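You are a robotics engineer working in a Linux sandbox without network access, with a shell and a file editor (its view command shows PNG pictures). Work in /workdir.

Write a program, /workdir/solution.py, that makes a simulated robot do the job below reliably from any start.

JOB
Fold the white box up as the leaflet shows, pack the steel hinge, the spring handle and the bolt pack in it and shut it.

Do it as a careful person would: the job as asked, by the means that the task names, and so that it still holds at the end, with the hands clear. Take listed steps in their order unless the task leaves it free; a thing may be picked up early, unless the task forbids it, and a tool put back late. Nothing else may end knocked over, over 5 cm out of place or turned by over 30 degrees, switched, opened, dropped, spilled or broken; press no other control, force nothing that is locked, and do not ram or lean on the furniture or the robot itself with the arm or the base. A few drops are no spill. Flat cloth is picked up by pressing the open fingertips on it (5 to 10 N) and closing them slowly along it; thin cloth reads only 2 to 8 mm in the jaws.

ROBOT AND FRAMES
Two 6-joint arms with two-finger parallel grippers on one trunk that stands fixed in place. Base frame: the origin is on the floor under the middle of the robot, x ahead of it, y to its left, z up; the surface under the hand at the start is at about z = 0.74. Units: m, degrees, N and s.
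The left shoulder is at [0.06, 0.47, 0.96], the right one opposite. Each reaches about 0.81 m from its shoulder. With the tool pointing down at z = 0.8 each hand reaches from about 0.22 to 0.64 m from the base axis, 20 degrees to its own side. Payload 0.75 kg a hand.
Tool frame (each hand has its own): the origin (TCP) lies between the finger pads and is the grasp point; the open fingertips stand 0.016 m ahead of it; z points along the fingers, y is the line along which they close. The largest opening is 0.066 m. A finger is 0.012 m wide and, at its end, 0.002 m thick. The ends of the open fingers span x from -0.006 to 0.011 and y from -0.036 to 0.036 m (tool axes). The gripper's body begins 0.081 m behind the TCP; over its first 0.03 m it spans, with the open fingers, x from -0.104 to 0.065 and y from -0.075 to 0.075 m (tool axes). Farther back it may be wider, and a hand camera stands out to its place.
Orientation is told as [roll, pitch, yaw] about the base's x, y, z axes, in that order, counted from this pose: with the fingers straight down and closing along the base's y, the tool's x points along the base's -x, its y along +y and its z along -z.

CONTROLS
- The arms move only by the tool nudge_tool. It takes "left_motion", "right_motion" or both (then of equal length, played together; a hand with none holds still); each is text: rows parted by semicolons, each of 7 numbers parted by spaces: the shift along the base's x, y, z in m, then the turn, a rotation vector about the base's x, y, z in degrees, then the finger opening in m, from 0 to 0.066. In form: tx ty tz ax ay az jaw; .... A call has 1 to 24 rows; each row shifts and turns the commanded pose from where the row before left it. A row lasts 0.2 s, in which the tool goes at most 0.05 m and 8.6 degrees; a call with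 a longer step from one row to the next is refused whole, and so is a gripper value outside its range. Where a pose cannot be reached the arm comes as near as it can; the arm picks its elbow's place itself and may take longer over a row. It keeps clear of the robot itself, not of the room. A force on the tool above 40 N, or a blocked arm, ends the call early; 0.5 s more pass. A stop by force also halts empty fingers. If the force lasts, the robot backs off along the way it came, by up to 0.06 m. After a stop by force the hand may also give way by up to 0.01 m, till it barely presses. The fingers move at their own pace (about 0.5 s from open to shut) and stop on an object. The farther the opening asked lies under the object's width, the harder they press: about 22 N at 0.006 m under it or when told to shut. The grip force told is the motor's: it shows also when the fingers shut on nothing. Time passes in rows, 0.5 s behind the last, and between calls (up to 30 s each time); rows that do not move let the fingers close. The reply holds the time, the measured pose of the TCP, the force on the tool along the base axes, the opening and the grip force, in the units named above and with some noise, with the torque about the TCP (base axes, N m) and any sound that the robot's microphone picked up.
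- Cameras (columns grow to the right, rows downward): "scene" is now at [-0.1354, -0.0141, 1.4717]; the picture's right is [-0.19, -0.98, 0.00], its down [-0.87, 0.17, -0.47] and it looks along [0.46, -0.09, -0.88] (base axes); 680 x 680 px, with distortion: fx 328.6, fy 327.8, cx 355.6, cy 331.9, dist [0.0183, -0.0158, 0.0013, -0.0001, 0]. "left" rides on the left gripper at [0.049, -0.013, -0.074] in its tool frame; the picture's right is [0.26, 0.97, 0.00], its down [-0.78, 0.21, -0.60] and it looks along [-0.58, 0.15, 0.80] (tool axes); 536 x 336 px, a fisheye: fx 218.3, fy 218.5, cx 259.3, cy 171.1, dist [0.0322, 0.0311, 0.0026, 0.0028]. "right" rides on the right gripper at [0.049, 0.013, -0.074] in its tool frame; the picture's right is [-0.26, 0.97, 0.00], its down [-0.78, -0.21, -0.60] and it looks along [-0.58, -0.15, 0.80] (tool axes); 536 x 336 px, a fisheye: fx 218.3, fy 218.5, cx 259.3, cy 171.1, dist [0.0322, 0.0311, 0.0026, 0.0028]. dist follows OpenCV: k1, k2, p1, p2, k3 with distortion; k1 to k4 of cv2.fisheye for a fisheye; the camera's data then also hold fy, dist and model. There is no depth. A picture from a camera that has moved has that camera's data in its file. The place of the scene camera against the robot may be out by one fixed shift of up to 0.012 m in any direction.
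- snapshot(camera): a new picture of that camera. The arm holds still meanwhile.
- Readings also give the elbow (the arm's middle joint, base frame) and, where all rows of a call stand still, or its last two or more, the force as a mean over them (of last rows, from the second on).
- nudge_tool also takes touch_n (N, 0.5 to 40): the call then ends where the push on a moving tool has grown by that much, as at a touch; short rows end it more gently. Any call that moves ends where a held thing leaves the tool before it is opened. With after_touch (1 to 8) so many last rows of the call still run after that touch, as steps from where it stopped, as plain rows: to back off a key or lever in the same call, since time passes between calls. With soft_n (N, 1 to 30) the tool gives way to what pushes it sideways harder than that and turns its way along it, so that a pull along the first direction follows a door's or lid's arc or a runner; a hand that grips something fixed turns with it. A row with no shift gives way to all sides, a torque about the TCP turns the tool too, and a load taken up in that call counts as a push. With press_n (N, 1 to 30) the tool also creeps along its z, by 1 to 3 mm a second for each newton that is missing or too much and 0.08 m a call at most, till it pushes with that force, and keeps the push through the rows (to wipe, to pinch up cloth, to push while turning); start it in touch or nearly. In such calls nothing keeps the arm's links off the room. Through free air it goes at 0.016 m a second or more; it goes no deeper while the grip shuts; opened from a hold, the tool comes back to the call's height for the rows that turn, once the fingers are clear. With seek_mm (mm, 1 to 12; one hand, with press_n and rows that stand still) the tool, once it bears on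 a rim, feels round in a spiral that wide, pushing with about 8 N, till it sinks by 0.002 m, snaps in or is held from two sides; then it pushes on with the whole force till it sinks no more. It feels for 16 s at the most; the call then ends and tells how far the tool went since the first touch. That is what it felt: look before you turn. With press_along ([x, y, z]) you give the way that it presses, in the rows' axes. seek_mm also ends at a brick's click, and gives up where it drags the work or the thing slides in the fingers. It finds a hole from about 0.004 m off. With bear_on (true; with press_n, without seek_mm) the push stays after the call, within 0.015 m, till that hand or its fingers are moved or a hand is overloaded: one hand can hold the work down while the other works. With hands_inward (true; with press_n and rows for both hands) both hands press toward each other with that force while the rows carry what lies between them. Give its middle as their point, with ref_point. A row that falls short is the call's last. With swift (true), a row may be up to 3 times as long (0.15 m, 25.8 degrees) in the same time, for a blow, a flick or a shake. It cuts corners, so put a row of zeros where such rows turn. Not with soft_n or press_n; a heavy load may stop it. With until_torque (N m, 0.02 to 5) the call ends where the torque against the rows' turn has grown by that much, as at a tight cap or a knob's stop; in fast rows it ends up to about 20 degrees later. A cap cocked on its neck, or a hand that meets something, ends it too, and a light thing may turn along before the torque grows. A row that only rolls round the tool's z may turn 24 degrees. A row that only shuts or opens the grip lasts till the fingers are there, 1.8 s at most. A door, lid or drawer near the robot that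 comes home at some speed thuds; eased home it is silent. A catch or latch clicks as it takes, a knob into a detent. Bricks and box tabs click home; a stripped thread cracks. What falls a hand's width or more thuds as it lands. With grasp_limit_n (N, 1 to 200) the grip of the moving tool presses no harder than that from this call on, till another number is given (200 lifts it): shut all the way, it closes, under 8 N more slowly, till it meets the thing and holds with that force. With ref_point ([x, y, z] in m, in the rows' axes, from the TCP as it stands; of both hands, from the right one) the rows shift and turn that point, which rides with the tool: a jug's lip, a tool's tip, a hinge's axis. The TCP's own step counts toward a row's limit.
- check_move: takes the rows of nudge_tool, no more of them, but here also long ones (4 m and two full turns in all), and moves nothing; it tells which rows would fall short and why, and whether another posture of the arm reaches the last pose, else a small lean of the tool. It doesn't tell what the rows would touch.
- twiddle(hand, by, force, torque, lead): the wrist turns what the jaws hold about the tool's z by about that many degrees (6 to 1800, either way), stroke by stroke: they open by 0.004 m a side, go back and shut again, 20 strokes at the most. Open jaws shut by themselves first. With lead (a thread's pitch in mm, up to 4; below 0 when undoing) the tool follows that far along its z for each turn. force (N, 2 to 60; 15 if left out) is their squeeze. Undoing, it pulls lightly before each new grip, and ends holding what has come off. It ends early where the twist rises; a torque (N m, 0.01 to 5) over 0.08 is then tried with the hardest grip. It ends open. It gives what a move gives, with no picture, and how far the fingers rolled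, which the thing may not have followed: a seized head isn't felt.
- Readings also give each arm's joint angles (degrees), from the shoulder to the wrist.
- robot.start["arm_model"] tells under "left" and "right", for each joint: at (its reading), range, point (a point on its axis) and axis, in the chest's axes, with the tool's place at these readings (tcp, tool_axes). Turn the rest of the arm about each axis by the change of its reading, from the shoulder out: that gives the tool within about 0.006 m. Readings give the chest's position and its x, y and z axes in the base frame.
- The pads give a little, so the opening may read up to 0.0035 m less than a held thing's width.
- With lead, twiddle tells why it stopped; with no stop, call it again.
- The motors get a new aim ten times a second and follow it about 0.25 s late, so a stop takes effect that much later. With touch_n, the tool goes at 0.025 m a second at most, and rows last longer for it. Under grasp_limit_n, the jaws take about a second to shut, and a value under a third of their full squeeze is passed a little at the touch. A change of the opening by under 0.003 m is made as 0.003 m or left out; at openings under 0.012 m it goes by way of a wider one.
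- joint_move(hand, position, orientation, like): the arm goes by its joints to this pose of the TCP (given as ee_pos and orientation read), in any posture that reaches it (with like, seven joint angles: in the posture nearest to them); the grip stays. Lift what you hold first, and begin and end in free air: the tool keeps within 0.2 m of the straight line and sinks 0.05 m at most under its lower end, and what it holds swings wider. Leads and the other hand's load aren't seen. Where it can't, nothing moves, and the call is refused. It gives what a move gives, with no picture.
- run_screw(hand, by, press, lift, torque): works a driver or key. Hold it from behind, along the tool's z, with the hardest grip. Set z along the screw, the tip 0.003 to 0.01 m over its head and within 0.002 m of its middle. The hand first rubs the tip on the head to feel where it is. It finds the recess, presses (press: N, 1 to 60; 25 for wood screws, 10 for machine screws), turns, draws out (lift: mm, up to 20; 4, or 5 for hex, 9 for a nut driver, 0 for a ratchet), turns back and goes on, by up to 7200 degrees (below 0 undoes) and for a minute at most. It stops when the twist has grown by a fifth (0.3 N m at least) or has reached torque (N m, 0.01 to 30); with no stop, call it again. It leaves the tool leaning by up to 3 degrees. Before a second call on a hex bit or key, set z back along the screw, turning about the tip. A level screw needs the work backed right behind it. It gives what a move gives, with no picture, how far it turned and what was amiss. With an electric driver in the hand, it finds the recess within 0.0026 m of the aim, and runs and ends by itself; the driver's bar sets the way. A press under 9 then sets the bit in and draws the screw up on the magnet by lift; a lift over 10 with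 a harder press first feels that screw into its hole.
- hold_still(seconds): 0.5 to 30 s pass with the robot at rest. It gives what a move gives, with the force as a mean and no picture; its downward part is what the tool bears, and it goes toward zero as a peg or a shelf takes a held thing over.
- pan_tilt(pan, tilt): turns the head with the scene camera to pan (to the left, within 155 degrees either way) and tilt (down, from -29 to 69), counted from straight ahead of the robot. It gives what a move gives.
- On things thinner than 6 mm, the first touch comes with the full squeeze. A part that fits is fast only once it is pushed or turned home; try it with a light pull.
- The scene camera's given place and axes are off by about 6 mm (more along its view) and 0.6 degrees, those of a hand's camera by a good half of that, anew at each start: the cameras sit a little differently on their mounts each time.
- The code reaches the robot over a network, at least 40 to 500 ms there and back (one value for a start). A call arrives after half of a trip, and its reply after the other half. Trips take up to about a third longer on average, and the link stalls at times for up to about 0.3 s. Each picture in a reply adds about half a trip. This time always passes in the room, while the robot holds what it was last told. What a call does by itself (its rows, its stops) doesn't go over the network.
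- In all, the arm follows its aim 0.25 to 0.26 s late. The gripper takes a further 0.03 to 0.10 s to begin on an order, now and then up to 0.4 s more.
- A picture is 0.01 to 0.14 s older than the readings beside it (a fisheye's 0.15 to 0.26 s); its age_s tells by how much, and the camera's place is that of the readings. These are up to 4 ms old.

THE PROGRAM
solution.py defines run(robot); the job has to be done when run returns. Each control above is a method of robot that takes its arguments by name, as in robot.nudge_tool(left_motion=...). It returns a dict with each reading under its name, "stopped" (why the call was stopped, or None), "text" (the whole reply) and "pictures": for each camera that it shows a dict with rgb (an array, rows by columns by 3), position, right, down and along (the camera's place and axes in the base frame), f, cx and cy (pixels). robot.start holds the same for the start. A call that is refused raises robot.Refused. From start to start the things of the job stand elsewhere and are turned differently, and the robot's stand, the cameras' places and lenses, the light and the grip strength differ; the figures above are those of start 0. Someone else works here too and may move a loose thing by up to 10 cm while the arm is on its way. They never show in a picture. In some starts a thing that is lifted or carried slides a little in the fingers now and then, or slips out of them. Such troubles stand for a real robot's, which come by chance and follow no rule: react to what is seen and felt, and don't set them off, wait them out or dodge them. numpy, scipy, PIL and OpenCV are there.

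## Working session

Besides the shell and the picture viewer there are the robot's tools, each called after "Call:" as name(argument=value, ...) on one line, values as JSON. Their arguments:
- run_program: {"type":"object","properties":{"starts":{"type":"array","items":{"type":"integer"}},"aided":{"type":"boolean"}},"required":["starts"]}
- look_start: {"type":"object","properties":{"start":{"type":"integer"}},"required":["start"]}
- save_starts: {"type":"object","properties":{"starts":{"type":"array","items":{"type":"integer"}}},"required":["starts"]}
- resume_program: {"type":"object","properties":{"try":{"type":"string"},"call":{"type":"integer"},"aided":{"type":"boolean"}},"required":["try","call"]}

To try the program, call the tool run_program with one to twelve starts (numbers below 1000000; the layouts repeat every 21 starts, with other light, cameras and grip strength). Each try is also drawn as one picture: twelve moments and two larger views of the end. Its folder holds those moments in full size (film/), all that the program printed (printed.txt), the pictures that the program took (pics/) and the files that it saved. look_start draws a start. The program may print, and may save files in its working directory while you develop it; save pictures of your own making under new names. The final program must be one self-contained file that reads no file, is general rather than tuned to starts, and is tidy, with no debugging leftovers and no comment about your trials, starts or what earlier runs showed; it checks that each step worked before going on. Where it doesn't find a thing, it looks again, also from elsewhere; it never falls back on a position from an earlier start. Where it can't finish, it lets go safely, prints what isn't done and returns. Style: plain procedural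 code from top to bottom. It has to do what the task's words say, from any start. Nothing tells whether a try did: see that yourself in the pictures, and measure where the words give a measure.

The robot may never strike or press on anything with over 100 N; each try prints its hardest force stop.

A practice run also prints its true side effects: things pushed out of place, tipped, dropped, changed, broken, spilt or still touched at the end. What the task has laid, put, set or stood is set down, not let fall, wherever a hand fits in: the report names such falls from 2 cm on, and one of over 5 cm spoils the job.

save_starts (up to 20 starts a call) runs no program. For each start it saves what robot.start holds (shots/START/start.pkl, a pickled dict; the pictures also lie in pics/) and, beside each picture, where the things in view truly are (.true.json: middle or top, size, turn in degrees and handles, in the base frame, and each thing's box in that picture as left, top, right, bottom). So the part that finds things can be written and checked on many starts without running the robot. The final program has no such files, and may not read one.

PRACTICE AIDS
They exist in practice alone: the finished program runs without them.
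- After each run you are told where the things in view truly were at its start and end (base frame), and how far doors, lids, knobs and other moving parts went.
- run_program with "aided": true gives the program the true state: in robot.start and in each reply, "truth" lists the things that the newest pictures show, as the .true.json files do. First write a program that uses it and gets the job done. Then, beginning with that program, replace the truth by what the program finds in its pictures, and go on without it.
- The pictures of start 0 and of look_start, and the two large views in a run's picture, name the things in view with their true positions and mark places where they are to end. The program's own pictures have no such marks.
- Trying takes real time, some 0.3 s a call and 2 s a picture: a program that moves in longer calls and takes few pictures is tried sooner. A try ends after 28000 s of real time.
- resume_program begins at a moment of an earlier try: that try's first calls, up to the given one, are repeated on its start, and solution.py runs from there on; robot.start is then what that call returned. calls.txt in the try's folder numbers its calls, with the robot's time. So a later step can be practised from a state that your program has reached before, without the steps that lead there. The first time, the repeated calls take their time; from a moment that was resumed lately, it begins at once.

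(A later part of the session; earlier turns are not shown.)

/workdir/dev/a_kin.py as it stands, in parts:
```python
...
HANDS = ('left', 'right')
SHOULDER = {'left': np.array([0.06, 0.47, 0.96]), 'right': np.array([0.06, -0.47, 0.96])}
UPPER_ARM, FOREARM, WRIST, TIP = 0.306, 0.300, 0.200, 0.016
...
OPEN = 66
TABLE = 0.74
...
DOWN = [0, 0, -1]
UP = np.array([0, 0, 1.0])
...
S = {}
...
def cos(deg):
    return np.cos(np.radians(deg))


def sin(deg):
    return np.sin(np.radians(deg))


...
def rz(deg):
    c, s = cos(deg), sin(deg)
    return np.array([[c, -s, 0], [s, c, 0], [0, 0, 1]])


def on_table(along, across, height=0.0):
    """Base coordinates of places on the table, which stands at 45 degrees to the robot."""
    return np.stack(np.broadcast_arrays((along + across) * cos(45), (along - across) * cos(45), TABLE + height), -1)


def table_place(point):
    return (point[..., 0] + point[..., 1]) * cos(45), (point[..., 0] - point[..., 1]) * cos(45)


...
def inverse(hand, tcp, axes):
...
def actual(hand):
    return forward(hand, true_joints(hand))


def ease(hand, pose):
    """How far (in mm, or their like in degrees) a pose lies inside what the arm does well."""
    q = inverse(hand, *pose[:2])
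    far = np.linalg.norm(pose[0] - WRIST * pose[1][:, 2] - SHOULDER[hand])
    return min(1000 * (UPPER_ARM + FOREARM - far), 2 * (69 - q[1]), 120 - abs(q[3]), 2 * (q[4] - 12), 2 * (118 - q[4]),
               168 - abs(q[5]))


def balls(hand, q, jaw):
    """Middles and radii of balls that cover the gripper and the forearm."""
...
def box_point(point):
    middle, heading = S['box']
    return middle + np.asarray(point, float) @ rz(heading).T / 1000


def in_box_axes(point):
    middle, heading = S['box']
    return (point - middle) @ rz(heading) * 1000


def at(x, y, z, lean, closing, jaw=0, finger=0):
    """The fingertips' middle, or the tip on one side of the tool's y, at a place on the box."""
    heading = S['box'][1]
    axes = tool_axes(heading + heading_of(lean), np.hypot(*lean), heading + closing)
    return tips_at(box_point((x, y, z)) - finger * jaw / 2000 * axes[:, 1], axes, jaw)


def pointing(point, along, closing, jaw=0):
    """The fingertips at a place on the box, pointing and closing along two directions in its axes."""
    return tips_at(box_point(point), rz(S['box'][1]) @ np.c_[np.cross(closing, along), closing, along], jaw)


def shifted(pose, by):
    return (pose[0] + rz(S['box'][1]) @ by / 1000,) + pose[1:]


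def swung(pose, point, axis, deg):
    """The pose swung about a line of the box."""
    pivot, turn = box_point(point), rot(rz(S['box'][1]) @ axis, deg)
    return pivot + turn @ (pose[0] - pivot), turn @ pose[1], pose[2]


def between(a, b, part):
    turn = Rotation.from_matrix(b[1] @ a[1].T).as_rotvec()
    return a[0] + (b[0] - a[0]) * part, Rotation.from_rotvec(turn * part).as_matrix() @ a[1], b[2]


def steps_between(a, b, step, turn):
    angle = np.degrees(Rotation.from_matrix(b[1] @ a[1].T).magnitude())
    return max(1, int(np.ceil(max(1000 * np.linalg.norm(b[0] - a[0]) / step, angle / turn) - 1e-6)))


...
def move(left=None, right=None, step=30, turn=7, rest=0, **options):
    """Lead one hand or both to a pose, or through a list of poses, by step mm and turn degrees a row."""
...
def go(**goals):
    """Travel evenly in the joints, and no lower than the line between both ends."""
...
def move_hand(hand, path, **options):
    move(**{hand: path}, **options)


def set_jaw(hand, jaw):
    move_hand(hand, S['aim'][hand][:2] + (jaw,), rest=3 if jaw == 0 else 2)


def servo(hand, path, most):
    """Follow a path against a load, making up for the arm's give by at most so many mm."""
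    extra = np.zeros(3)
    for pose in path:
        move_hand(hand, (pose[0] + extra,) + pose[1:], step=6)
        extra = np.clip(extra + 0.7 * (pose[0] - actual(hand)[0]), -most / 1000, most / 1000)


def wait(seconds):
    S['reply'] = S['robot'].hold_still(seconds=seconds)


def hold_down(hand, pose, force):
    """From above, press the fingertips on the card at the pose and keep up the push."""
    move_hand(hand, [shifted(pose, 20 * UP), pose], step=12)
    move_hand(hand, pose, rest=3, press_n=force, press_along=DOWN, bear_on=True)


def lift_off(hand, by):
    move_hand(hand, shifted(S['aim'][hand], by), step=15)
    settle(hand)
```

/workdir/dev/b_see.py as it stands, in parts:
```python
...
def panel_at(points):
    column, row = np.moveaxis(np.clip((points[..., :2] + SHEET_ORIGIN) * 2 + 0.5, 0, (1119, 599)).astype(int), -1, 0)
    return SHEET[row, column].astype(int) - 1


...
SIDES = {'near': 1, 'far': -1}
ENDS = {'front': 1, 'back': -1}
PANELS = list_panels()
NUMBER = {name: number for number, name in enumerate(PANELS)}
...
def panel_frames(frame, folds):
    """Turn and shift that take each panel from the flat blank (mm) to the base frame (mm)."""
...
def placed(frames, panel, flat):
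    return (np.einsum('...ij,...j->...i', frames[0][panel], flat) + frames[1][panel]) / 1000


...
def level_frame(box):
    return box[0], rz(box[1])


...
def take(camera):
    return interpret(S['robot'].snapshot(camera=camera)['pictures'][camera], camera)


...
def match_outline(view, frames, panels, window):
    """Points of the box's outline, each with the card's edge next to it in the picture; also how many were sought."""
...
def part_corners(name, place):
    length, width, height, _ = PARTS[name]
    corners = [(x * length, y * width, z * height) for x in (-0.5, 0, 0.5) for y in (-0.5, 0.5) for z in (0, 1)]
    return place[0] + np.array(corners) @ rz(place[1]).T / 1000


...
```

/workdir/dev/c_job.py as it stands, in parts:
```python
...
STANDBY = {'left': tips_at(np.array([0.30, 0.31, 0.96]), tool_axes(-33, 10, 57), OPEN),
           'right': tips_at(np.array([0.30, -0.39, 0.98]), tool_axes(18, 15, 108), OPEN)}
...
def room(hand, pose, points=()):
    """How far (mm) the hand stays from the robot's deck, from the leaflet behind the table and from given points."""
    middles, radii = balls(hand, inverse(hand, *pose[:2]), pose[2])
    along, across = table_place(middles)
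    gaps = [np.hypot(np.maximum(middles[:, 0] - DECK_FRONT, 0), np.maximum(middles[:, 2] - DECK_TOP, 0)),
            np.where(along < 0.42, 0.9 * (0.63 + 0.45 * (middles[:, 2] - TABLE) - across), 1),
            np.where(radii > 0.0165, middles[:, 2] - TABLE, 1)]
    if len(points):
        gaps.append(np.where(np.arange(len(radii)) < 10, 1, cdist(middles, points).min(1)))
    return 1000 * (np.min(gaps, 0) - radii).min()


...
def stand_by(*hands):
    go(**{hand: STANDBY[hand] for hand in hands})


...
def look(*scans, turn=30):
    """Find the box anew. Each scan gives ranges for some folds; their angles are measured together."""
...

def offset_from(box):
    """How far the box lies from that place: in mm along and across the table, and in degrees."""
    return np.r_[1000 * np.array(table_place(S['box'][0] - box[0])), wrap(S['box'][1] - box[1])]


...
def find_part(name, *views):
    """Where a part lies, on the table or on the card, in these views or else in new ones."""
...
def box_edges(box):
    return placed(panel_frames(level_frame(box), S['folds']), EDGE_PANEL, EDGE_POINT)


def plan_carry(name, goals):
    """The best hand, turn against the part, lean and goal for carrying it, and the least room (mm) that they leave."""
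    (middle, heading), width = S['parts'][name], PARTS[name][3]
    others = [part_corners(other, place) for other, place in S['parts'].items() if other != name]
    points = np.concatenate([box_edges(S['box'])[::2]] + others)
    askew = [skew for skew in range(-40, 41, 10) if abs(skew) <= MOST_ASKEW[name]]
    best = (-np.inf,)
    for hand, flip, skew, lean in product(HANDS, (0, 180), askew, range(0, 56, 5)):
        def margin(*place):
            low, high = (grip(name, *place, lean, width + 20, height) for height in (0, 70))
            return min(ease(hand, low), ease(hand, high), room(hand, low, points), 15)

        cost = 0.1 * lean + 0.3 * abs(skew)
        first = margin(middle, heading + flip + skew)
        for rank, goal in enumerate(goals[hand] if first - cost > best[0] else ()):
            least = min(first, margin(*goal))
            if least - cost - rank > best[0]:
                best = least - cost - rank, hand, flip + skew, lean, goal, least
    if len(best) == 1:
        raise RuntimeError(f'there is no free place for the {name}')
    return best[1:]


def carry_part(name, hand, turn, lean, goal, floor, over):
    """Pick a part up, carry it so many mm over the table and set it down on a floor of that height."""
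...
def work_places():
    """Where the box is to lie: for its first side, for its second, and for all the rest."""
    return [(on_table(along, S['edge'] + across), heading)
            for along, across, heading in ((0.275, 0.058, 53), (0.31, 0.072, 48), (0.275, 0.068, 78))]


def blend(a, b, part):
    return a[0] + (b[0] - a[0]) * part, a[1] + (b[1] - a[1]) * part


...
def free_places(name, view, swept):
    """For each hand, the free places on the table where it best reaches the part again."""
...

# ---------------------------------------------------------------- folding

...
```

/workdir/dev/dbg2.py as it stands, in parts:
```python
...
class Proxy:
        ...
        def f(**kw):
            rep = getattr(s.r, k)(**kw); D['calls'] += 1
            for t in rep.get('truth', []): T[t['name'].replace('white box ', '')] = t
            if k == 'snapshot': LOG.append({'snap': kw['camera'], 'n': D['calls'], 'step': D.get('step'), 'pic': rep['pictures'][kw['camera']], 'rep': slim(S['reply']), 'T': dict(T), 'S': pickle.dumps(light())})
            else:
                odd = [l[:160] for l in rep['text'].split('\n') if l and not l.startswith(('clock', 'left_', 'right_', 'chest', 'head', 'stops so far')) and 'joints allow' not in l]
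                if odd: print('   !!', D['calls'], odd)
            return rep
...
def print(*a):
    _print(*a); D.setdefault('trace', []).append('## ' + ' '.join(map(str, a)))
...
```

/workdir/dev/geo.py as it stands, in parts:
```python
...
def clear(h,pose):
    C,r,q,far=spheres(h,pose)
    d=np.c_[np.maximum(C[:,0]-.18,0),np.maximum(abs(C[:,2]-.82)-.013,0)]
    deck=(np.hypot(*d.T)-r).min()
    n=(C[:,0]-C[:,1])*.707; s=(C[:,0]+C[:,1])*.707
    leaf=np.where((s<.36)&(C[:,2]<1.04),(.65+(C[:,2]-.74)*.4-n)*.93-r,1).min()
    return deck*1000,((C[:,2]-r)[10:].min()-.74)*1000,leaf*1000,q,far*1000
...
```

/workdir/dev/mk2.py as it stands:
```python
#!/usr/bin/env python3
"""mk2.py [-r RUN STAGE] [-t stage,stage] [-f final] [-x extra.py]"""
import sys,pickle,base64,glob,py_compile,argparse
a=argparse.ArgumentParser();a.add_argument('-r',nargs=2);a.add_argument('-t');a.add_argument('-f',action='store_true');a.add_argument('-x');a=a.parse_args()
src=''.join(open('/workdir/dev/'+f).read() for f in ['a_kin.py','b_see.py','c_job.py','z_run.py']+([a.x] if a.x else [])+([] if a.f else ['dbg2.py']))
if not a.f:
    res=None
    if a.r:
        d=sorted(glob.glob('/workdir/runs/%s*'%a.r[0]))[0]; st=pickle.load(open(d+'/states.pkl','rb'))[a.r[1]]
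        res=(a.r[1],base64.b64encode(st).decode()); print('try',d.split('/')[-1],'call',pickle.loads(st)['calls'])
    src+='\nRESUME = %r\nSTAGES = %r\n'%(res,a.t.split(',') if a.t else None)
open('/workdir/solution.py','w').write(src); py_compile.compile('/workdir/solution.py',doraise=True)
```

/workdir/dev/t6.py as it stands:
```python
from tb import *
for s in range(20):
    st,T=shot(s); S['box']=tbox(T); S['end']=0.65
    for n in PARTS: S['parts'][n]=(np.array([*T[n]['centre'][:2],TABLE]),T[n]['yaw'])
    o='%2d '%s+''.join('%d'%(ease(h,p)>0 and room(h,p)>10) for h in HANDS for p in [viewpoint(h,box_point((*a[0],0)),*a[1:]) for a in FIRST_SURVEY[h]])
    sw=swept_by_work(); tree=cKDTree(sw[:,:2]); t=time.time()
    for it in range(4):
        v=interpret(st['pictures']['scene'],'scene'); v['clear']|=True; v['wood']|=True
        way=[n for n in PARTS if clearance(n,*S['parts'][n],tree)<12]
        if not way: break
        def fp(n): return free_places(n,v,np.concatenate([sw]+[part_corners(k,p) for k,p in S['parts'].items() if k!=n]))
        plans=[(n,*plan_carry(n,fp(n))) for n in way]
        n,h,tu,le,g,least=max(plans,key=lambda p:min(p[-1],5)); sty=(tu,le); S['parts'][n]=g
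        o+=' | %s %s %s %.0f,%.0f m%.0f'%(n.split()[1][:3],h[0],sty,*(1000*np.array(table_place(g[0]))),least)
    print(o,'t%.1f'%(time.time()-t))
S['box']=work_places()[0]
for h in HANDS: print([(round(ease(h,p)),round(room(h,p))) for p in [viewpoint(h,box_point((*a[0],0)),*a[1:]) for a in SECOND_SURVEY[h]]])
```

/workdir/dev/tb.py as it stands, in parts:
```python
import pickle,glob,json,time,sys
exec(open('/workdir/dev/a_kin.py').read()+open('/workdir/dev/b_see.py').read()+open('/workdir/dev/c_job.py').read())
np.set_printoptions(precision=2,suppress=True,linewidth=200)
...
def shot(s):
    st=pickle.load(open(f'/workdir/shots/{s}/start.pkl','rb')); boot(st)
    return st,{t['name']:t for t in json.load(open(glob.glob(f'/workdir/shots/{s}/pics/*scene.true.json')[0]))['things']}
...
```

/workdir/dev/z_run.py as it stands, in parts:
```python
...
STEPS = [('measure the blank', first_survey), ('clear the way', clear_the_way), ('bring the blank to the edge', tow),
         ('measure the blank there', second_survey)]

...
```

```bash
cd /workdir/dev; python3 - <<'E'
s=open('c_job.py').read()
s=s[:s.index("# ---------------------------------------------------------------- folding")]
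s=s.replace("""        gaps.append(np.where(np.arange(len(radii)) < 10, 1, cdist(middles, points).min(1)))""","""        gaps.append(cdist(middles, points).min(1))""")
s=s.replace("""    points = np.concatenate([box_edges(S['box'])[::2]] + others)
""","""    points = np.concatenate([box_edges(S['box'])] + others)
    points = points[points[:, 2] > TABLE + 0.02]
""")
s=s.replace("""def offset_from(box):""",'''def approach(**poses):
    """Bring the hands near their work, and make sure that the box still lies where it did."""
    go(**poses)
    view = take('scene')
    frames = panel_frames(level_frame(S['box']), S['folds'])
    (panels, *_), sought = match_outline(view, frames, range(len(PANELS)), 3)
    if sought > 30 and len(panels) < 0.4 * sought:
        raise RuntimeError('the box has been moved')


def offset_from(box):''')
open('c_job.py','w').write(s)
open('d_fold.py','w').write('''# ---------------------------------------------------------------- bringing the blank to the table's edge

def tow_once(goal):
    """Put a fingertip in the far slot and draw the blank toward the goal."""
    def finger(x, y, z):
        lean = np.clip(200 * (np.linalg.norm((S['box'][0] - SHOULDER['right'])[:2]) - 0.43), 12, 30)
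        return at(x, y, z, (lean, 0), 0, 30, -1)

    start, path, press = S['box'], [], dict(press_n=3, press_along=DOWN)
    play = np.clip(in_box_axes(goal[0] + rz(goal[1]) @ (0.075, -0.05, 0))[1] + 50, -11, 11)
    approach(right=finger(62, -50, 40))
    move(right=finger(62, -50, 5), step=10)
    move(right=finger(62, -50, 5), rest=3, **press)
    move(right=finger(86, -50, 5), step=4, **press)
    for part in np.linspace(0, 1, 9)[1:]:
        S['box'] = blend(start, goal, part)
        path.append(finger(86 - 8 * part, -50 + play * min(1, 3 * part), 5))
    move(right=path, step=7, turn=3, **press)
    lag = (path[-1][0] - actual('right')[0]) * (1, 1, 0)
    move(right=(path[-1][0] + lag,) + path[-1][1:], step=4, **press)
    move(right=path[-1], step=4, **press)
    lift_off('right', (-10, 0, 45))
    stand_by('right')


def overhang():
    """How far (mm) the spot where the near side is pressed down lies beyond the table's edge."""
    return 1000 * (S['edge'] - table_place(box_point((65, 118, 0)))[1])


def tow():
    """Bring the flat blank to the table's edge, so that its near side overhangs."""
    goal = work_places()[0]
    for _ in range(5):
        look()
        along, _, turn = offset_from(goal)
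        if abs(along) < 30 and abs(turn) < 14 and 52 < overhang() < 88:
            return True
        tow_once(goal)
    return False


# ---------------------------------------------------------------- sides and ears

# Card springs back to about two thirds of its deepest bend, if that is kept up for so many seconds.
CREASE_TIME = 8
ANY_FOLD = np.arange(0, 121, 4)


def standing(*names):
    """Look whether these panels stand up."""
    look(*({name: ANY_FOLD} for name in names))
    return all(S['folds'][name] > 55 for name in names)


def on_far_side(angle, jaw=0, out=19, rise=0):
    """The hand round the far side when that stands at an angle, so many mm from its crease."""
    upright = at(-35, -86.5, 1.5 + out, (20, 0), 90, jaw)
    return shifted(swung(upright, (0, -86.5, 1.5), (-1, 0, 0), angle - 90), rise * UP)


def pinch_far_side(angle):
    approach(right=on_far_side(angle, 50, 90))
    move(right=on_far_side(angle, 50), step=15)
    set_jaw('right', 0)


def slide_by_far_side(goal):
    start, path = S['box'], []
    for part in np.linspace(0, 1, 6):
        S['box'] = blend(start, goal, part)
        path.append(on_far_side(85, rise=1))
    move(right=path, step=10, turn=4)
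    set_jaw('right', 30)
    move(right=on_far_side(85, 30, 90), step=20)
    stand_by('right')


def bring_to(goal):
    """Slide the box to a place by its standing far side."""
    for _ in range(4):
        if (np.abs(offset_from(goal)) < (12, 8, 4)).all():
            return
        pinch_far_side(85)
        slide_by_far_side(goal)
        look({'far side': ANY_FOLD})
    raise RuntimeError('the box does not come to its place')


def raise_far_side():
    """Tip the blank over the table's edge, so that a finger gets under the far side, and fold that up."""
    def thumb(z):
        return at(65, 118, z, (-15, -10), 90)

    if standing('far side'):
        return True
    if S['folds']['far side'] > 25:
        pinch_far_side(45)
    elif tow():
        under = on_far_side(42, OPEN, 16, 19)
        approach(left=thumb(60), right=shifted(under, (0, -45, 50)))
        move(left=thumb(12), right=shifted(under, (0, -45, 0)), step=15)
        move(left=thumb(3 - 0.105 * overhang()), step=5)
        move(right=under, step=10)
        set_jaw('right', 0)
        move(left=thumb(90), right=on_far_side(45), step=10)
    else:
        return False
    move(right=[on_far_side(angle) for angle in (*range(55, 136, 10), *range(125, 84, -10))], step=10, turn=6)
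    slide_by_far_side(work_places()[1])
    stand_by('left')
    return standing('far side')


def crease_side(finger, first):
    """Push a side over with a fingertip, from a first angle to well past upright, and let it come back."""
    move(left=[finger(angle) for angle in (*range(first, 141, 10), 148)], step=10)
    wait(CREASE_TIME)
    move(left=[finger(angle) for angle in range(140, 69, -10)] + [shifted(finger(70), 45 * UP)], step=12)


def raise_near_side():
    """Hook the near side up where it overhangs, then crease the far one as deeply."""
    def near(angle):
        return at(42, 86.5 + 42 * cos(angle), 1.5 + 42 * sin(angle), (-28, -25 + max(angle, 0) / 10), 90, 40, 1)

    def far(angle):
        return at(42, -86.5 - 44 * cos(angle), 1.5 + 44 * sin(angle), (-26, -40 + angle / 6), 95)

    if standing('near side', 'far side'):
        return True
    bring_to(work_places()[1])
    holding, outside = at(-25, -3, 6, (24, 5), 10), shifted(near(-20), (0, 34, 0))
    approach(left=shifted(outside, 95 * UP), right=shifted(holding, 85 * UP))
    move(left=outside, step=20)
    hold_down('right', holding, 10)
    crease_side(near, -20)
    go(left=shifted(far(60), (0, -22, 50)))
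    move(left=shifted(far(60), (0, -22, 5)), step=15)
    crease_side(far, 60)
    lift_off('right', 80 * UP)
    stand_by(*HANDS)
    return standing('near side', 'far side')


def fold_ear(hand, side, end):
    """Pinch an ear from above and swing it in, well past its place."""
    sx, sy = ENDS[end], SIDES[side]

    def pinch(angle, jaw=0, z=30):
        flat = at(sx * 105.3, sy * 86.5, z, (0, 0), 270 if (side, end) == ('far', 'front') else 90, jaw)
        return swung(swung(flat, (sx * 78.3, sy * 86.5, 0), (0, 0, -sx * sy), angle), (0, sy * 86.5, 1.5), (sy, 0, 0), -3)

    first = S['folds'][f'{side} {end} ear']
    go(**{hand: pinch(first, 50, 85)})
    move_hand(hand, pinch(first, 50), step=15)
    set_jaw(hand, 0)
    move_hand(hand, [pinch(angle) for angle in np.linspace(first, 149, 12)], step=10)
    wait(CREASE_TIME)
    move_hand(hand, [pinch(angle) for angle in np.linspace(149, 85, 5)], step=10)
    set_jaw(hand, 25)
    move_hand(hand, pinch(85, 25, 90), step=20)


def fold_ears(end, hand, helper, holding):
    ears = {side: f'{side} {end} ear' for side in SIDES}
    if standing(*ears.values()):
        return True
    bring_to(work_places()[2])
    approach(**{helper: shifted(holding(), 85 * UP)})
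    hold_down(helper, holding(), 6)
    for side, ear in ears.items():
        if S['folds'][ear] <= 55:
            fold_ear(hand, side, end)
    lift_off(helper, 90 * UP)
    stand_by(*HANDS)
    return standing(*ears.values())


def fold_front_ears():
    return fold_ears('front', 'left', 'right', lambda: at(-150, -10, 6, (10, 0), 90))


def fold_back_ears():
    return fold_ears('back', 'right', 'left', lambda: at(115, -40, 6, (-20, 0), 0))


# ---------------------------------------------------------------- the front wall

def roll_front():
    """Hook the front wall up at the table's edge, roll the inner wall over the ears and click its tabs home."""
    def hook(angle):
        radius = 97 - angle / 20
        lean = -50 + 0.4 * max(angle, 0), 5 - 0.17 * angle
        return at(81.5 + radius * cos(angle), 35 - 0.3 * angle, radius * sin(angle), lean, 0, 0, -1)

    def straddle(x, z, jaw, lean):
        return at(x, 8, z, (lean, -10), 0, jaw, -1)

    def squeeze(z, lean, jaw):
        return at(77, 8, z, (lean, -10), 0, jaw)

    look()
    bring_to(work_places()[2])
    holding, outside = at(-17, -15, 6, (20, 12), -10), at(225, 35, -28, (-50, 5), 0)
    approach(left=shifted(outside, 88 * UP), right=shifted(holding, 85 * UP))
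    move(left=outside, step=20)
    hold_down('right', holding, 10)
    move(left=[hook(angle) for angle in (-17, -10, 0, 10)], step=8)
    move(left=[hook(angle) for angle in range(20, 81, 10)], step=10)
    over = (95, 92), (80, 92), (66, 89), (54, 83), (48, 75), (54, 68), (56, 61)
    servo('left', [straddle(x, z, 60, -18) for x, z in over], 14)
    down = (58, 54, 60, -15), (56, 46, 58, -12), (54, 38, 52, -9), (54, 30, 42, -6), (59, 23, 30, -4)
    servo('left', [straddle(*place) for place in down], 8)
    move(left=[squeeze(14, 0, 40), squeeze(8, 0, 40)], step=5, rest=1)
    S['heard'].clear()
    for place in (10, -3, 30), (12, -6, 0), (12, -6, 0), (10, 0, 0), (7, 6, 0), (4, 10, 0), (8, 0, 30):
        move(left=squeeze(*place), step=5, rest=2)
    move(left=squeeze(80, -10, 30), step=15)
    lift_off('right', 80 * UP)
    stand_by(*HANDS)
    S['folds'].update({'wall top': 85, 'inner wall': 95, 'near side': 89, 'far side': 89, 'near front ear': 90, 'far front ear': 90})
    look({'front wall': ANY_FOLD})
    return any('click' in sound for sound in S['heard'])


# ---------------------------------------------------------------- lid, wings and flap

LID_SCAN = {'back wall': np.arange(0, 97, 4), 'lid': np.arange(0, 33, 4)}


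def on_front_wall(jaw=0, z=12):
    return at(78, -10, z, (0, -12), 0, jaw)


def anchor():
    """Hold the tray by its front wall with the left hand."""
    if not S['anchored']:
        approach(left=on_front_wall(40, 80))
        move(left=on_front_wall(40), step=15)
        set_jaw('left', 0)
        S['anchored'] = True


def lid_axes(wall, lid):
    """The lid's crease, the way along the lid and its inward normal, with the back wall and the lid at these angles."""
    crease = np.array([-81.5 - 53 * cos(wall), 0, 1.5 + 53 * sin(wall)])
    return crease, np.array([-cos(wall + lid), 0, sin(wall + lid)]), np.array([sin(wall + lid), 0, cos(wall + lid)])


def raise_back_wall():
    """Tip the tray so that a finger gets under the flap, and fold the back wall and the lid up with it."""
    def finger(x, z, lean=45):
        return at(x, -40, z, (lean, 12), 90)

    def arc(angle, radius):
        return finger(-81.5 - radius * cos(angle), radius * sin(angle))

    def tipped(angle):
        return swung(on_front_wall(), (81.5, 0, 0), (0, 1, 0), angle)

    look(LID_SCAN)
    anchor()
    go(right=finger(-375, 90))
    move(right=finger(-360, 20), step=15)
    move(left=[tipped(5), tipped(11)], turn=3)
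    move(right=finger(-305, 20), step=15)
    move(left=[tipped(8), tipped(4), tipped(0), on_front_wall(z=10)], right=[arc(angle, 222) for angle in (10, 15, 20, 25)], step=15)
    move(right=[arc(angle, 222 - angle / 5) for angle in range(35, 96, 10)], step=20)
    move(right=[finger(-40, 198), finger(-12, 188)], step=15)
    wait(CREASE_TIME)
    move(right=[finger(-80, 205), finger(-150, 200), finger(-230, 185), finger(-300, 200, 35)], step=20)
    stand_by('right')
    look(LID_SCAN)
    return S['folds']['back wall'] > 25


def crease_wing(side):
    def pinch(angle, jaw=0, back=0):
        out = np.array([0, SIDES[side] * cos(angle), 0]) + inward * sin(angle)
        return pointing(crease + (112 + back) * along + (0, SIDES[side] * 82.5, 0) + 27 * out, -along, np.cross(along, out), jaw)

    crease, along, inward = lid_axes(S['folds']['back wall'], S['folds']['lid'])
    first = S['folds'][side + ' wing']
    go(right=pinch(first, 60, 80))
    move(right=pinch(first, 60), step=15)
    set_jaw('right', 0)
    move(right=[pinch(angle) for angle in np.linspace(first, 115, 10)], step=10)
    wait(CREASE_TIME)
    move(right=[pinch(angle) for angle in np.linspace(115, 60, 5)], step=10)
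    set_jaw('right', 25)
    move(right=pinch(60, 25, 100), step=20)


def crease_wings():
    wings = [side + ' wing' for side in SIDES]
    look(LID_SCAN, *({wing: ANY_FOLD} for wing in wings))
    anchor()
    for side in ('far', 'near'):
        if S['folds'][side + ' wing'] < 45:
            crease_wing(side)
    stand_by('right')
    S['folds'].update(dict.fromkeys(wings, 60))
    look(LID_SCAN, *({wing: ANY_FOLD} for wing in wings))
    return all(S['folds'][wing] >= 45 for wing in wings)


def crease_flap():
    """Bend the flap in, and the lid back meanwhile, so that the hand stays clear of the tray."""
    def pinch(lowered, angle, jaw=0, back=0):
        crease, along, inward = lid_axes(S['folds']['back wall'] - 18 * lowered, S['folds']['lid'] - 12 * lowered)
        out = along * cos(angle) + inward * sin(angle)
        way = -out * cos(20) + (0, sin(20), 0)
        return pointing(crease + 153 * along + 18 * out - back * way, way, np.cross((0, 1, 0), out), jaw)

    look(LID_SCAN, {'flap': ANY_FOLD})
    anchor()
    first = S['folds']['flap']
    go(right=pinch(0, first, 60, 60))
    move(right=pinch(0, first, 60), step=15)
    set_jaw('right', 0)
    move(right=[pinch(part, first + (100 - first) * part) for part in np.linspace(0, 1, 11)], step=10)
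    wait(CREASE_TIME)
    move(right=[pinch(1 - part, 100 - 45 * part) for part in np.linspace(0, 1, 6)], step=10)
    set_jaw('right', 30)
    move(right=pinch(0, 55, 30, 50), step=20)
    set_jaw('left', 30)
    move(left=on_front_wall(30, 90), step=15)
    S['anchored'] = False
    stand_by(*HANDS)
    S['folds']['flap'] = 54
    look(LID_SCAN, {'flap': ANY_FOLD})
    return S['folds']['flap'] >= 35


# ---------------------------------------------------------------- packing

def free_slots(name, packed):
    """Places in the tray for a part: the handle along the back wall, the others side by side before it."""
    if name == 'spring handle':
        slots = [(-44, 0, turn) for turn in (90, 270)]
    else:
        taken = [in_box_axes(S['parts'][other][0])[1] for other in packed if other != 'spring handle']
        slots = [(18, y, turn) for y in (-33, 33) if all(y * other < 0 for other in taken) for turn in (0, 180)]
    return [(box_point((x, y, 0)), S['box'][1] + turn) for x, y, turn in slots]


def in_tray(name):
    x, y, _ = in_box_axes(part_corners(name, S['parts'][name])).T
    return -82 < x.min() and x.max() < 68 and np.abs(y).max() < 76


def pack():
    """Set the parts in the tray one by one; one that is hard to reach is first brought nearer."""
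    for _ in range(12):
        view = look(LID_SCAN)
        for name in PARTS:
            find_part(name, view)
        packed = [name for name in PARTS if in_tray(name)]
        if len(packed) == len(PARTS):
            return True
        plans = [(name, *plan_carry(name, dict.fromkeys(HANDS, free_slots(name, packed))))
                 for name in PARTS if name not in packed]
        *plan, least = max(plans, key=lambda plan: min(plan[-1], 5))
        if least > 0:
            carry_part(*plan, 3, 80)
            continue
        *nearer, least = plan_carry(plan[0], free_places(plan[0], view, box_edges(S['box'])))
        if least < -5:
            raise RuntimeError(f'the {plan[0]} is out of reach')
        carry_part(plan[0], *nearer, 0, 35)
    return False


# ---------------------------------------------------------------- shutting

def behind_lid(wall, lid, out, inside=-1.5, lean=45):
    """The shut fingers so many mm out from the lid's crease and inside of its plane."""
    crease, along, inward = lid_axes(wall, lid)
    x, _, z = crease + out * along + inside * inward
    return at(x, -25, z, (lean, 12), -90)


def round_edge(edge, outward, inward, out, away, slant):
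    """The open jaws astride an edge of the lid: one finger on the lid, the other outside of what hangs on the edge."""
    across, deep = outward * cos(22) + inward * sin(22), inward * cos(22) - outward * sin(22)
    depth = (OPEN * sin(22) - 1.5 - away) / cos(22)
    return edge + out * outward + depth * deep - OPEN / 2 * across, deep, across


def on_wing(side, wall, lid, out, away=0):
    crease, along, inward = lid_axes(wall, lid)
    sy = SIDES[side]
    slant = min(68, 186 - wall - lid) if side == 'near' else 126 - wall - lid
    edge = crease + (105 + 5 * sy) * along + (0, 82.5 * sy, 0)
    point, deep, across = round_edge(edge, np.array([0, sy, 0]), inward, out, away, slant)
    return pointing(point - 6 * sin(slant) * deep, cos(slant) * deep - sin(slant) * along, across, OPEN)


def on_flap(lid, out, away=0):
    crease, along, inward = lid_axes(90, lid)
    point, deep, across = round_edge(crease + 153 * along + (0, 10, 0), along, inward, out, away, 0)
    return pointing(point, cos(15) * deep - (0, sin(15), 0), across, OPEN)


def raise_lid():
    look(LID_SCAN)
    approach(right=behind_lid(25, 10, 225, 30, 52))
    move(right=[behind_lid(25, 10, 205, -35, 52), behind_lid(25, 10, 135, -25, 52)], step=20)
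    move(right=[behind_lid(wall, 12, 135, -10, 52) for wall in (45, 60, 75)], step=20)
    move(right=[behind_lid(88, 15, 125), behind_lid(92, 22, 115)], step=20)
    wait(CREASE_TIME / 2)
    move(right=behind_lid(75, 14, 115, -25), step=20)
    move(right=behind_lid(60, 14, 160, -60), step=20)
    stand_by('right')
    look(LID_SCAN)
    return S['folds']['back wall'] > 55


def tuck_wings():
    """Squeeze both wings in by the lid's corners and lower the lid till they are between the sides."""
    def both(*places):
        return {'left': [on_wing('near', *place) for place in places], 'right': [on_wing('far', *place) for place in places]}

    look(LID_SCAN)
    approach(left=on_wing('near', 88, 18, 125, 25), right=on_wing('far', 75, 14, 35, 25))
    move(right=[on_wing('far', 75, 14, 35), on_wing('far', 88, 18, 35)], step=15)
    move(left=on_wing('near', 88, 18, 35, 25), step=20)
    for place in (88, 18, 35), (88, 18, 5), (88, 18, -22), (91, 26, -22), (91, 34, -22), (91, 42, -22), (91, 52, -20), (91, 62, -10):
        move(**both(place), step=10)
    move(**both((91, 62, 20, 5), (91, 62, 30, 40), (91, 62, 50, 80)), step=12)
    stand_by(*HANDS)
    S['folds'].update({'near wing': 90, 'far wing': 90, 'near back ear': 90, 'far back ear': 90})
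    look({'back wall': np.arange(62, 95, 4), 'lid': np.arange(0, 93, 4)})
    return S['folds']['lid'] > 45


def tuck_flap():
    """Squeeze the flap in by the lid's front edge and lower it behind the front wall; the other hand backs the box."""
    def backing(x, z=22):
        return at(x, -10, z, (30, 15), -90)

    approach(left=on_flap(60, 42, 50), right=backing(-125, 70))
    move(left=on_flap(60, 42, 14), right=[backing(-110), backing(-88)], step=12)
    for lid, out, away, x in ((60, 42, 2, -86), (61, 22, 0, -82), (62, 0, 0, -76), (64, -18, 0, -70), (70, -20, 0, -70),
                              (76, -20, 0, -70), (80, -12, 0, -74), (80, 12, 0, -86)):
        move(left=on_flap(lid, out, away), right=backing(x), step=8)
    move(left=[on_flap(80, 15, 40), on_flap(80, 15, 80)], right=[backing(-120, 60), backing(-150, 120)], step=12)
    stand_by(*HANDS)
    S['folds']['flap'] = 90
    look({'back wall': np.arange(82, 95, 4), 'lid': np.arange(0, 97, 3)})
    return S['folds']['lid'] > 70


def press_lid():
    def finger(z):
        return at(45, 0, z, (-10, -15), 0)

    approach(left=finger(110))
    move(left=[finger(80), finger(57)], step=8)
    wait(CREASE_TIME)
    move(left=finger(120), step=15)
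    stand_by('left')
    look({'back wall': np.arange(82, 95, 4), 'lid': np.arange(60, 97, 2)})
    return S['folds']['lid'] > 85


''')
s=open('z_run.py').read()
s=s.replace("""         ('measure the blank there', second_survey)]""","""         ('measure the blank there', second_survey), ('raise the far side', raise_far_side),
         ('raise the near side', raise_near_side), ('fold the front ears in', fold_front_ears),
         ('fold the back ears in', fold_back_ears), ('roll the front wall', roll_front),
         ('raise the back wall', raise_back_wall), ('fold the wings', crease_wings), ('fold the flap', crease_flap),
         ('pack the parts', pack), ('raise the lid', raise_lid), ('tuck the wings in', tuck_wings),
         ('tuck the flap in', tuck_flap), ('press the lid shut', press_lid)]""")
open('z_run.py','w').write(s)
s=open('mk2.py').read().replace("'c_job.py',","'c_job.py','d_fold.py',"); open('mk2.py','w').write(s)
s=open('tb.py').read().replace("+open('/workdir/dev/c_job.py').read()","+open('/workdir/dev/c_job.py').read()+open('/workdir/dev/d_fold.py').read()"); open('tb.py','w').write(s)
E
./mk2.py
```

```text
(no output)
```

```bash
cd /workdir/dev; cat > dry.py <<'E'
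from tb import *
import inspect
st,T=shot(int(sys.argv[1]) if len(sys.argv)>1 else 5)
S.update(aim={h:STANDBY[h] for h in HANDS},told={h:STANDBY[h] for h in HANDS},way={h:np.zeros(6) for h in HANDS},heard=['click'],anchored=False,edge=0.193)
REC=[]
def surface():
    g=np.stack(np.mgrid[-335:200:8,-140:141:8],-1).reshape(-1,2).astype(float); p=panel_at(g); g,p=g[p>=0],p[p>=0]
    return placed(panel_frames(level_frame(S['box']),S['folds']),p,np.c_[g,np.full(len(g),1.5)])
def move(left=None,right=None,step=30,turn=7,rest=0,**o):
    paths={h:p if isinstance(p,list) else [p] for h,p in zip(HANDS,(left,right)) if p}
    fr=[f.function for f in inspect.stack()[1:5]]; ln=[f.lineno for f in inspect.stack()[1:6] if f.function==CUR]
    r=dict(ease=999,room=999,gap=999,box=999); surf=surface() if 'go' in fr else None
    for k in range(max(map(len,paths.values()))):
        legs={h:(S['aim'][h],p[min(k,len(p)-1)]) for h,p in paths.items()}
        n=max(steps_between(a,b,15,7) for a,b in legs.values())
        for i in range(1,n+1):
            for h,(a,b) in legs.items(): S['aim'][h]=between(a,b,i/n)
            B={h:balls(h,inverse(h,*S['aim'][h][:2]),S['aim'][h][2]) for h in HANDS}
            r['gap']=min(r['gap'],1000*(cdist(B['left'][0],B['right'][0])-B['left'][1][:,None]-B['right'][1]).min())
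            for h in paths:
                r['ease']=min(r['ease'],ease(h,S['aim'][h])); r['room']=min(r['room'],room(h,S['aim'][h]))
                if surf is not None: r['box']=min(r['box'],1000*(cdist(B[h][0],surf).min(1)-B[h][1]).min())
    if r['ease']<8 or r['room']<8 or r['gap']<15 or r['box']<15: print('   ',CUR,fr[:2],ln,''.join(h[0] for h in paths),{k:round(v) for k,v in r.items() if v<20})
def actual(h): return S['aim'][h][:2]
def settle(h): pass
def wait(s): pass
def approach(**p): go(**p)
def opening(h): return 0
AFTER={}
def look(*scans,turn=30):
    if LOOKS[0]>0: S['folds'].update(AFTER)
    LOOKS[0]+=1
_sb=stand_by
def stand_by(*h):
    if CUR!='fold_front_ears' or len(h)==2: S['folds'].update(AFTER)
    _sb(*h)
def tow(): return True
SEQ=[('raise_far_side',{'far side':70}),('raise_near_side',{'near side':80,'far side':80}),('fold_front_ears',{'near front ear':80,'far front ear':80}),('fold_back_ears',{'near back ear':80,'far back ear':80}),
('roll_front',{'front wall':90,'wall top':85,'inner wall':95}),('raise_back_wall',{'back wall':43,'lid':11}),('crease_wings',{'near wing':60,'far wing':60}),('crease_flap',{'flap':54,'back wall':25,'lid':10}),('raise_lid',{'back wall':67,'lid':16}),('tuck_wings',{'back wall':90,'lid':60,'near wing':90,'far wing':90}),('tuck_flap',{'lid':78,'flap':90}),('press_lid',{'lid':90})]
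for da,ds,dn in ((-13,-.025,0),(13,.025,.005),(13,-.025,.01),(0,0,0)):
    S['folds']=dict.fromkeys(PANELS,0.0); S['box']=(work_places()[0][0]+on_table(ds,dn)-on_table(0,0),53+da); print('box',da,ds,dn,round(overhang()))
    for CUR,AFTER in SEQ[:99 if da==0 else 1]:
        LOOKS=[0]
        if CUR=='fold_front_ears':
            A=AFTER; AFTER={}; pinch_far_side(85); slide_by_far_side(work_places()[2]); AFTER=A
        if CUR in('tuck_flap','press_lid'): LOOKS=[1]
        globals()[CUR](); S['folds'].update(AFTER)
E
time python3 dry.py
```

```text
box -13 -0.025 0 54Traceback (most recent call last):
  File "/workdir/dev/dry.py", line 47, in <module>
    globals()[CUR](); S['folds'].update(AFTER)
    ~~~~~~~~~~~~~~^^
  File "<string>", line 1184, in raise_far_side
  File "<string>", line 1141, in standing
  File "<string>", line 885, in look
  File "<string>", line 872, in views_of
  File "<string>", line 543, in take
KeyError: 'robot'

real	0m0.719s
user	0m0.646s
sys	0m0.106s
```

```bash
cd /workdir/dev; sed -i "1s/.*/exec(open('tb.py').read())/" dry.py; time python3 dry.py
```

```text
box -13 -0.025 0 54
box 13 0.025 0.005 70
    raise_far_side ['go', 'approach'] [1190] lr {'ease': -19}
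    raise_far_side ['raise_far_side', '<module>'] [1191] lr {'ease': -27}
    raise_far_side ['raise_far_side', '<module>'] [1193] r {'ease': -27}
    raise_far_side ['move_hand', 'set_jaw'] [1194] r {'ease': -13}
    raise_far_side ['raise_far_side', '<module>'] [1195] lr {'ease': -13}
    raise_far_side ['raise_far_side', '<module>'] [1198] r {'ease': -1}
box 13 -0.025 0.01 65
    raise_far_side ['raise_far_side', '<module>'] [1191] lr {'ease': 2}
box 0 0 0 68
    fold_back_ears ['move_hand', 'fold_ear'] [1274] r {'ease': 6}
    fold_back_ears ['move_hand', 'fold_ear'] [1274] r {'ease': 6}
    roll_front ['roll_front', '<module>'] [1296] l {'room': -20}
    roll_front ['roll_front', '<module>'] [1298] l {'room': -21}
    roll_front ['roll_front', '<module>'] [1307] l {'gap': 4}
    roll_front ['roll_front', '<module>'] [1307] l {'gap': -3}
    roll_front ['roll_front', '<module>'] [1307] l {'gap': 6}
    crease_wings ['go', 'crease_wing'] [1390] r {'box': 1}
    crease_wings ['crease_wing', 'crease_wings'] [1390] r {'ease': 1}
    crease_wings ['move_hand', 'set_jaw'] [1390] r {'ease': 1}
    crease_wings ['crease_wing', 'crease_wings'] [1390] r {'ease': 1}
    tuck_wings ['go', 'approach'] [1515] lr {'box': 11}
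    tuck_wings ['tuck_wings', '<module>'] [1519] lr {'ease': 15, 'gap': 8}
    tuck_wings ['tuck_wings', '<module>'] [1519] lr {'gap': 11}
    tuck_wings ['tuck_wings', '<module>'] [1519] lr {'gap': 12}
    tuck_wings ['tuck_wings', '<module>'] [1519] lr {'gap': 13}
    tuck_wings ['tuck_wings', '<module>'] [1519] lr {'gap': 13}
    tuck_wings ['tuck_wings', '<module>'] [1519] lr {'gap': 8}
real	0m2.329s
user	0m2.488s
sys	0m0.036s
```

```bash
cd /workdir/dev; cat > t8.py <<'E'
exec(open('tb.py').read())
st,T=shot(5); S['edge']=0.193
def det(h,p):
    q=inverse(h,*p[:2]); far=np.linalg.norm(p[0]-WRIST*p[1][:,2]-SHOULDER[h]); return 'far%.0f q %s'%(1000*far,np.round(q))
for a in (45,53,60,67):
    o='a%d '%a
    for s in (0.22,0.24,0.26,0.28,0.30):
        S['box']=(on_table(s,0.253),a); u=on_far_side(42,OPEN,16,19); th=at(65,118,-4,(-15,-10),90)
        P=[u,shifted(u,(0,-45,0)),shifted(u,(0,-45,50))]+[on_far_side(t) for t in (45,90,135)]
        o+=' | %3.0f %3.0f  %3.0f %3.0f'%(min(ease('right',p) for p in P),min(room('right',p) for p in P),ease('left',th),room('left',th))
    print(o)
S['box']=(on_table(.3,.258),66); print(det('right',shifted(on_far_side(42,OPEN,16,19),(0,-45,0))))
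S['box']=work_places()[2]
for bw,lid in ((43,11),(38,8),(48,14)):
  crease,along,inward=lid_axes(bw,lid)
  for side in SIDES:
    for angle in (0,60,115):
        out = np.array([0, SIDES[side] * cos(angle), 0]) + inward * sin(angle)
        p=pointing(crease + 112 * along + (0, SIDES[side] * 82.5, 0) + 27 * out, -along, np.cross(along, out), 0)
        print(bw,side,angle,det('right',p),round(ease('right',p)))
E
python3 t8.py
```

```text
a45  |  19  24   33  50 |  24  24   35  50 |  30  24   36  50 |  34  24   38  50 |  28  24   41  50
a53  |  22  24   23  35 |  28  24   25  49 |  30  24   26  50 |  23  24   28  50 |  16  24   30  50
a60  |  27  24   16  13 |  23  24   17  27 |  16  24   18  41 |   6  24   19  50 |  -8  24   21  50
a67  |  16  24   11  -8 |   7  24   11   7 |  -7  24   11  21 | -27  24   12  35 | -27  24   14  49
far628 q [ 27.  83.  13.  50.  96. -30.]
43 near 0 far259 q [  53.   -4.  141.   57.   17. -167.] 1
43 near 60 far285 q [ 52.  -2. 135.  48.  20. -98.] 16
43 near 115 far297 q [ 48.  -0. 133.  49.  23. -47.] 22
43 far 0 far400 q [ 23.  19. 109.  48.  41.   1.] 58
43 far 60 far403 q [ 26.  17. 108.  46.  40. -54.] 57
43 far 115 far385 q [  29.   14.  112.   47.   38. -108.] 52
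38 near 0 far217 q [ 49.  -2. 149. 110.  21. 137.] 10
38 near 60 far242 q [  48.   -2.  144.   95.   20. -148.] 17
38 near 115 far256 q [ 43.  -0. 141.  89.  23. -90.] 23
38 far 0 far374 q [ 18.  20. 115.  66.  41. -21.] 54
38 far 60 far374 q [ 21.  17. 115.  65.  40. -76.] 55
38 far 115 far355 q [  24.   14.  120.   67.   38. -132.] 36
48 near 0 far305 q [  57.   -1.  131.   23.   26. -130.] 28
48 near 60 far331 q [ 56.   1. 125.  21.  29. -69.] 34
48 near 115 far342 q [ 52.   3. 123.  24.  31. -19.] 38
48 far 0 far431 q [ 27.  20. 101.  31.  45.  20.] 67
48 far 60 far437 q [ 31.  19.  99.  29.  46. -35.] 67
48 far 115 far421 q [ 33.  16. 103.  29.  43. -88.] 63
```

```bash
cd /workdir/dev; cat > t9.py <<'E'
exec(open('tb.py').read())
st,T=shot(5); S['edge']=0.193
def surface(skip):
    g=np.stack(np.mgrid[-335:200:8,-140:141:8],-1).reshape(-1,2).astype(float); p=panel_at(g); k=(p>=0)&~np.isin(p,skip); g,p=g[k],p[k]
    return placed(panel_frames(level_frame(S['box']),S['folds']),p,np.c_[g,np.full(len(g),1.5)])
for flip in (1,-1):
 for cone in (-20,-10,0,10,20):
  o='flip %d cone %d'%(flip,cone)
  for bw,lid in ((38,8),(43,11),(48,14)):
    E=[];R=[];B=[]
    for da in (-4,4):
      S['box']=(work_places()[2][0],78+da)
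      S['folds'].update({'back wall':bw,'lid':lid}); surf=surface([NUMBER['near wing']])
      crease,along,inward=lid_axes(bw,lid)
      for angle,back,jaw in ((0,80,60),(0,0,60),(30,0,0),(60,0,0),(90,0,0),(115,0,0),(60,100,25)):
        out = np.array([0, cos(angle), 0]) + inward * sin(angle); z=-(along*cos(cone)+out*sin(cone))
        p=pointing(crease + 112 * along + (0, 82.5, 0) + 27 * out-back*z, z, flip*np.cross(along, out), jaw)
        E.append(ease('right',p)); R.append(room('right',p)); b=balls('right',inverse('right',*p[:2]),jaw); B.append(1000*(cdist(b[0],surf).min(1)-b[1])[10:].min())
    o+=' | e%3.0f r%3.0f b%3.0f'%(min(E),min(R),min(B))
  print(o)
E
python3 t9.py
```

```text
flip 1 cone -20 | e-43 r 28 b -3 | e-41 r 37 b -3 | e-21 r 50 b -3
flip 1 cone -10 | e-23 r 25 b -4 | e-12 r 37 b -4 | e  4 r 49 b -4
flip 1 cone 0 | e-10 r 21 b -1 | e -8 r 36 b -1 | e 24 r 49 b -1
flip 1 cone 10 | e-40 r 17 b  6 | e -9 r 34 b  6 | e 16 r 48 b  6
flip 1 cone 20 | e-43 r 12 b 17 | e -5 r 31 b 17 | e 16 r 48 b 17
flip -1 cone -20 | e-43 r -0 b-19 | e-41 r 30 b-19 | e-21 r 50 b-19
flip -1 cone -10 | e-23 r 25 b -0 | e -2 r 37 b -0 | e  4 r 49 b -0
flip -1 cone 0 | e -8 r 21 b 11 | e -0 r 36 b 11 | e -4 r 49 b 11
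flip -1 cone 10 | e-40 r 17 b 14 | e -9 r 34 b 14 | e -7 r 48 b 14
flip -1 cone 20 | e-43 r 12 b 22 | e -5 r 31 b 22 | e -8 r 48 b 22
```

```bash
cd /workdir/dev; python3 - <<'E'
s=open('d_fold.py').read()
a=s.index('def crease_wing(side)'); b=s.index('def crease_wings')
s=s[:a]+'''def crease_wing(side):
    """Pinch a wing from the lid's free end, lift the lid by it to where the wrist turns well, and bend the wing in."""
    def pinch(lid, angle, jaw=0, back=0):
        _, along, inward = lid_axes(*lifted)
        out = np.array([0, SIDES[side] * cos(angle), 0]) + inward * sin(angle)
        crease, way, _ = lid_axes(*lid)
        return pointing(crease + (112 + back) * way + (0, SIDES[side] * 82.5, 0) + 27 * out, -along, np.cross(along, out), jaw)

    resting, lifted, first = (S['folds']['back wall'], S['folds']['lid']), (50, 14), S['folds'][side + ' wing']
    go(right=pinch(resting, first, 60, 105))
    move(right=pinch(resting, first, 60), step=15)
    set_jaw('right', 0)
    move(right=[pinch(lifted, angle) for angle in np.linspace(first, 115, 10)], step=10)
    wait(CREASE_TIME)
    move(right=[pinch(lifted, angle) for angle in np.linspace(115, 60, 5)] + [pinch(resting, 60)], step=10)
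    set_jaw('right', 25)
    move(right=pinch(resting, 60, 25, 105), step=20)


'''+s[b:]
s=s.replace("""    def finger(x, y, z):
        lean = np.clip(200 * (np.linalg.norm((S['box'][0] - SHOULDER['right'])[:2]) - 0.43), 12, 30)
        return at(x, y, z, (lean, 0), 0, 30, -1)
""","""    def finger(x, y, z, twist=0):
        lean = np.clip(200 * (np.linalg.norm((S['box'][0] - SHOULDER['right'])[:2]) - 0.43), 12, 30)
        return at(x, y, z, (lean, 0), twist, 30, -1)
""")
s=s.replace("""    approach(right=finger(62, -50, 40))""","""    twist = -TWIST_PLAY if np.linalg.norm(goal[0] - start[0]) > 0.06 else np.clip(2 * (goal[1] - start[1]), -TWIST_PLAY, TWIST_PLAY)
    approach(right=finger(62, -50, 40))""")
s=s.replace("path.append(finger(86 - 8 * part, -50 + play * min(1, 3 * part), 5))","path.append(finger(86 - 8 * part, -50 + play * min(1, 3 * part), 5, twist * min(1, 2 * part)))")
s=s.replace("def tow_once(goal):","""# Degrees by which the fingertip turns in a slot before it takes the blank along.
TWIST_PLAY = 14


def tow_once(goal):""")
s=s.replace("if abs(along) < 30 and abs(turn) < 14 and 52 < overhang() < 88:","if abs(along) < 24 and abs(turn) < 10 and 52 < overhang() < 88:")
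open('d_fold.py','w').write(s)
s=open('c_job.py').read()
s=s.replace("((0.275, 0.058, 53), (0.31,","((0.26, 0.058, 51), (0.31,")
open('c_job.py','w').write(s)
s=open('dry.py').read()
s=s.replace("((-13,-.025,0),(13,.025,.005),(13,-.025,.01),(0,0,0))","((-10,-.024,0),(10,.024,.005),(10,-.024,.01),(0,0,0))").replace("53+da","51+da").replace("'back wall':43,'lid':11","'back wall':39,'lid':8")
open('dry.py','w').write(s)
E
python3 dry.py; python3 t6.py | grep -E "m-|m[0-2] "
```

```text
box -10 -0.024 0 55
box 10 0.024 0.005 68
    raise_far_side ['raise_far_side', '<module>'] [1196] lr {'ease': -1}
    raise_far_side ['raise_far_side', '<module>'] [1198] r {'ease': 5}
box 10 -0.024 0.01 63
box 0 0 0 66
    fold_back_ears ['move_hand', 'fold_ear'] [1279] r {'ease': 6}
    fold_back_ears ['move_hand', 'fold_ear'] [1279] r {'ease': 6}
    roll_front ['roll_front', '<module>'] [1301] l {'room': -20}
    roll_front ['roll_front', '<module>'] [1303] l {'room': -21}
    roll_front ['roll_front', '<module>'] [1312] l {'gap': 4}
    roll_front ['roll_front', '<module>'] [1312] l {'gap': -3}
    roll_front ['roll_front', '<module>'] [1312] l {'gap': 6}
    tuck_wings ['go', 'approach'] [1522] lr {'box': 11}
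    tuck_wings ['tuck_wings', '<module>'] [1526] lr {'ease': 15, 'gap': 8}
    tuck_wings ['tuck_wings', '<module>'] [1526] lr {'gap': 11}
    tuck_wings ['tuck_wings', '<module>'] [1526] lr {'gap': 12}
    tuck_wings ['tuck_wings', '<module>'] [1526] lr {'gap': 13}
    tuck_wings ['tuck_wings', '<module>'] [1526] lr {'gap': 13}
    tuck_wings ['tuck_wings', '<module>'] [1526] lr {'gap': 8}
19 11111111 | han r (190, 45) 390,580 m8 | hin l (0, 10) 570,270 m15 | pac r (170, 45) 420,500 m2 t1.2
```

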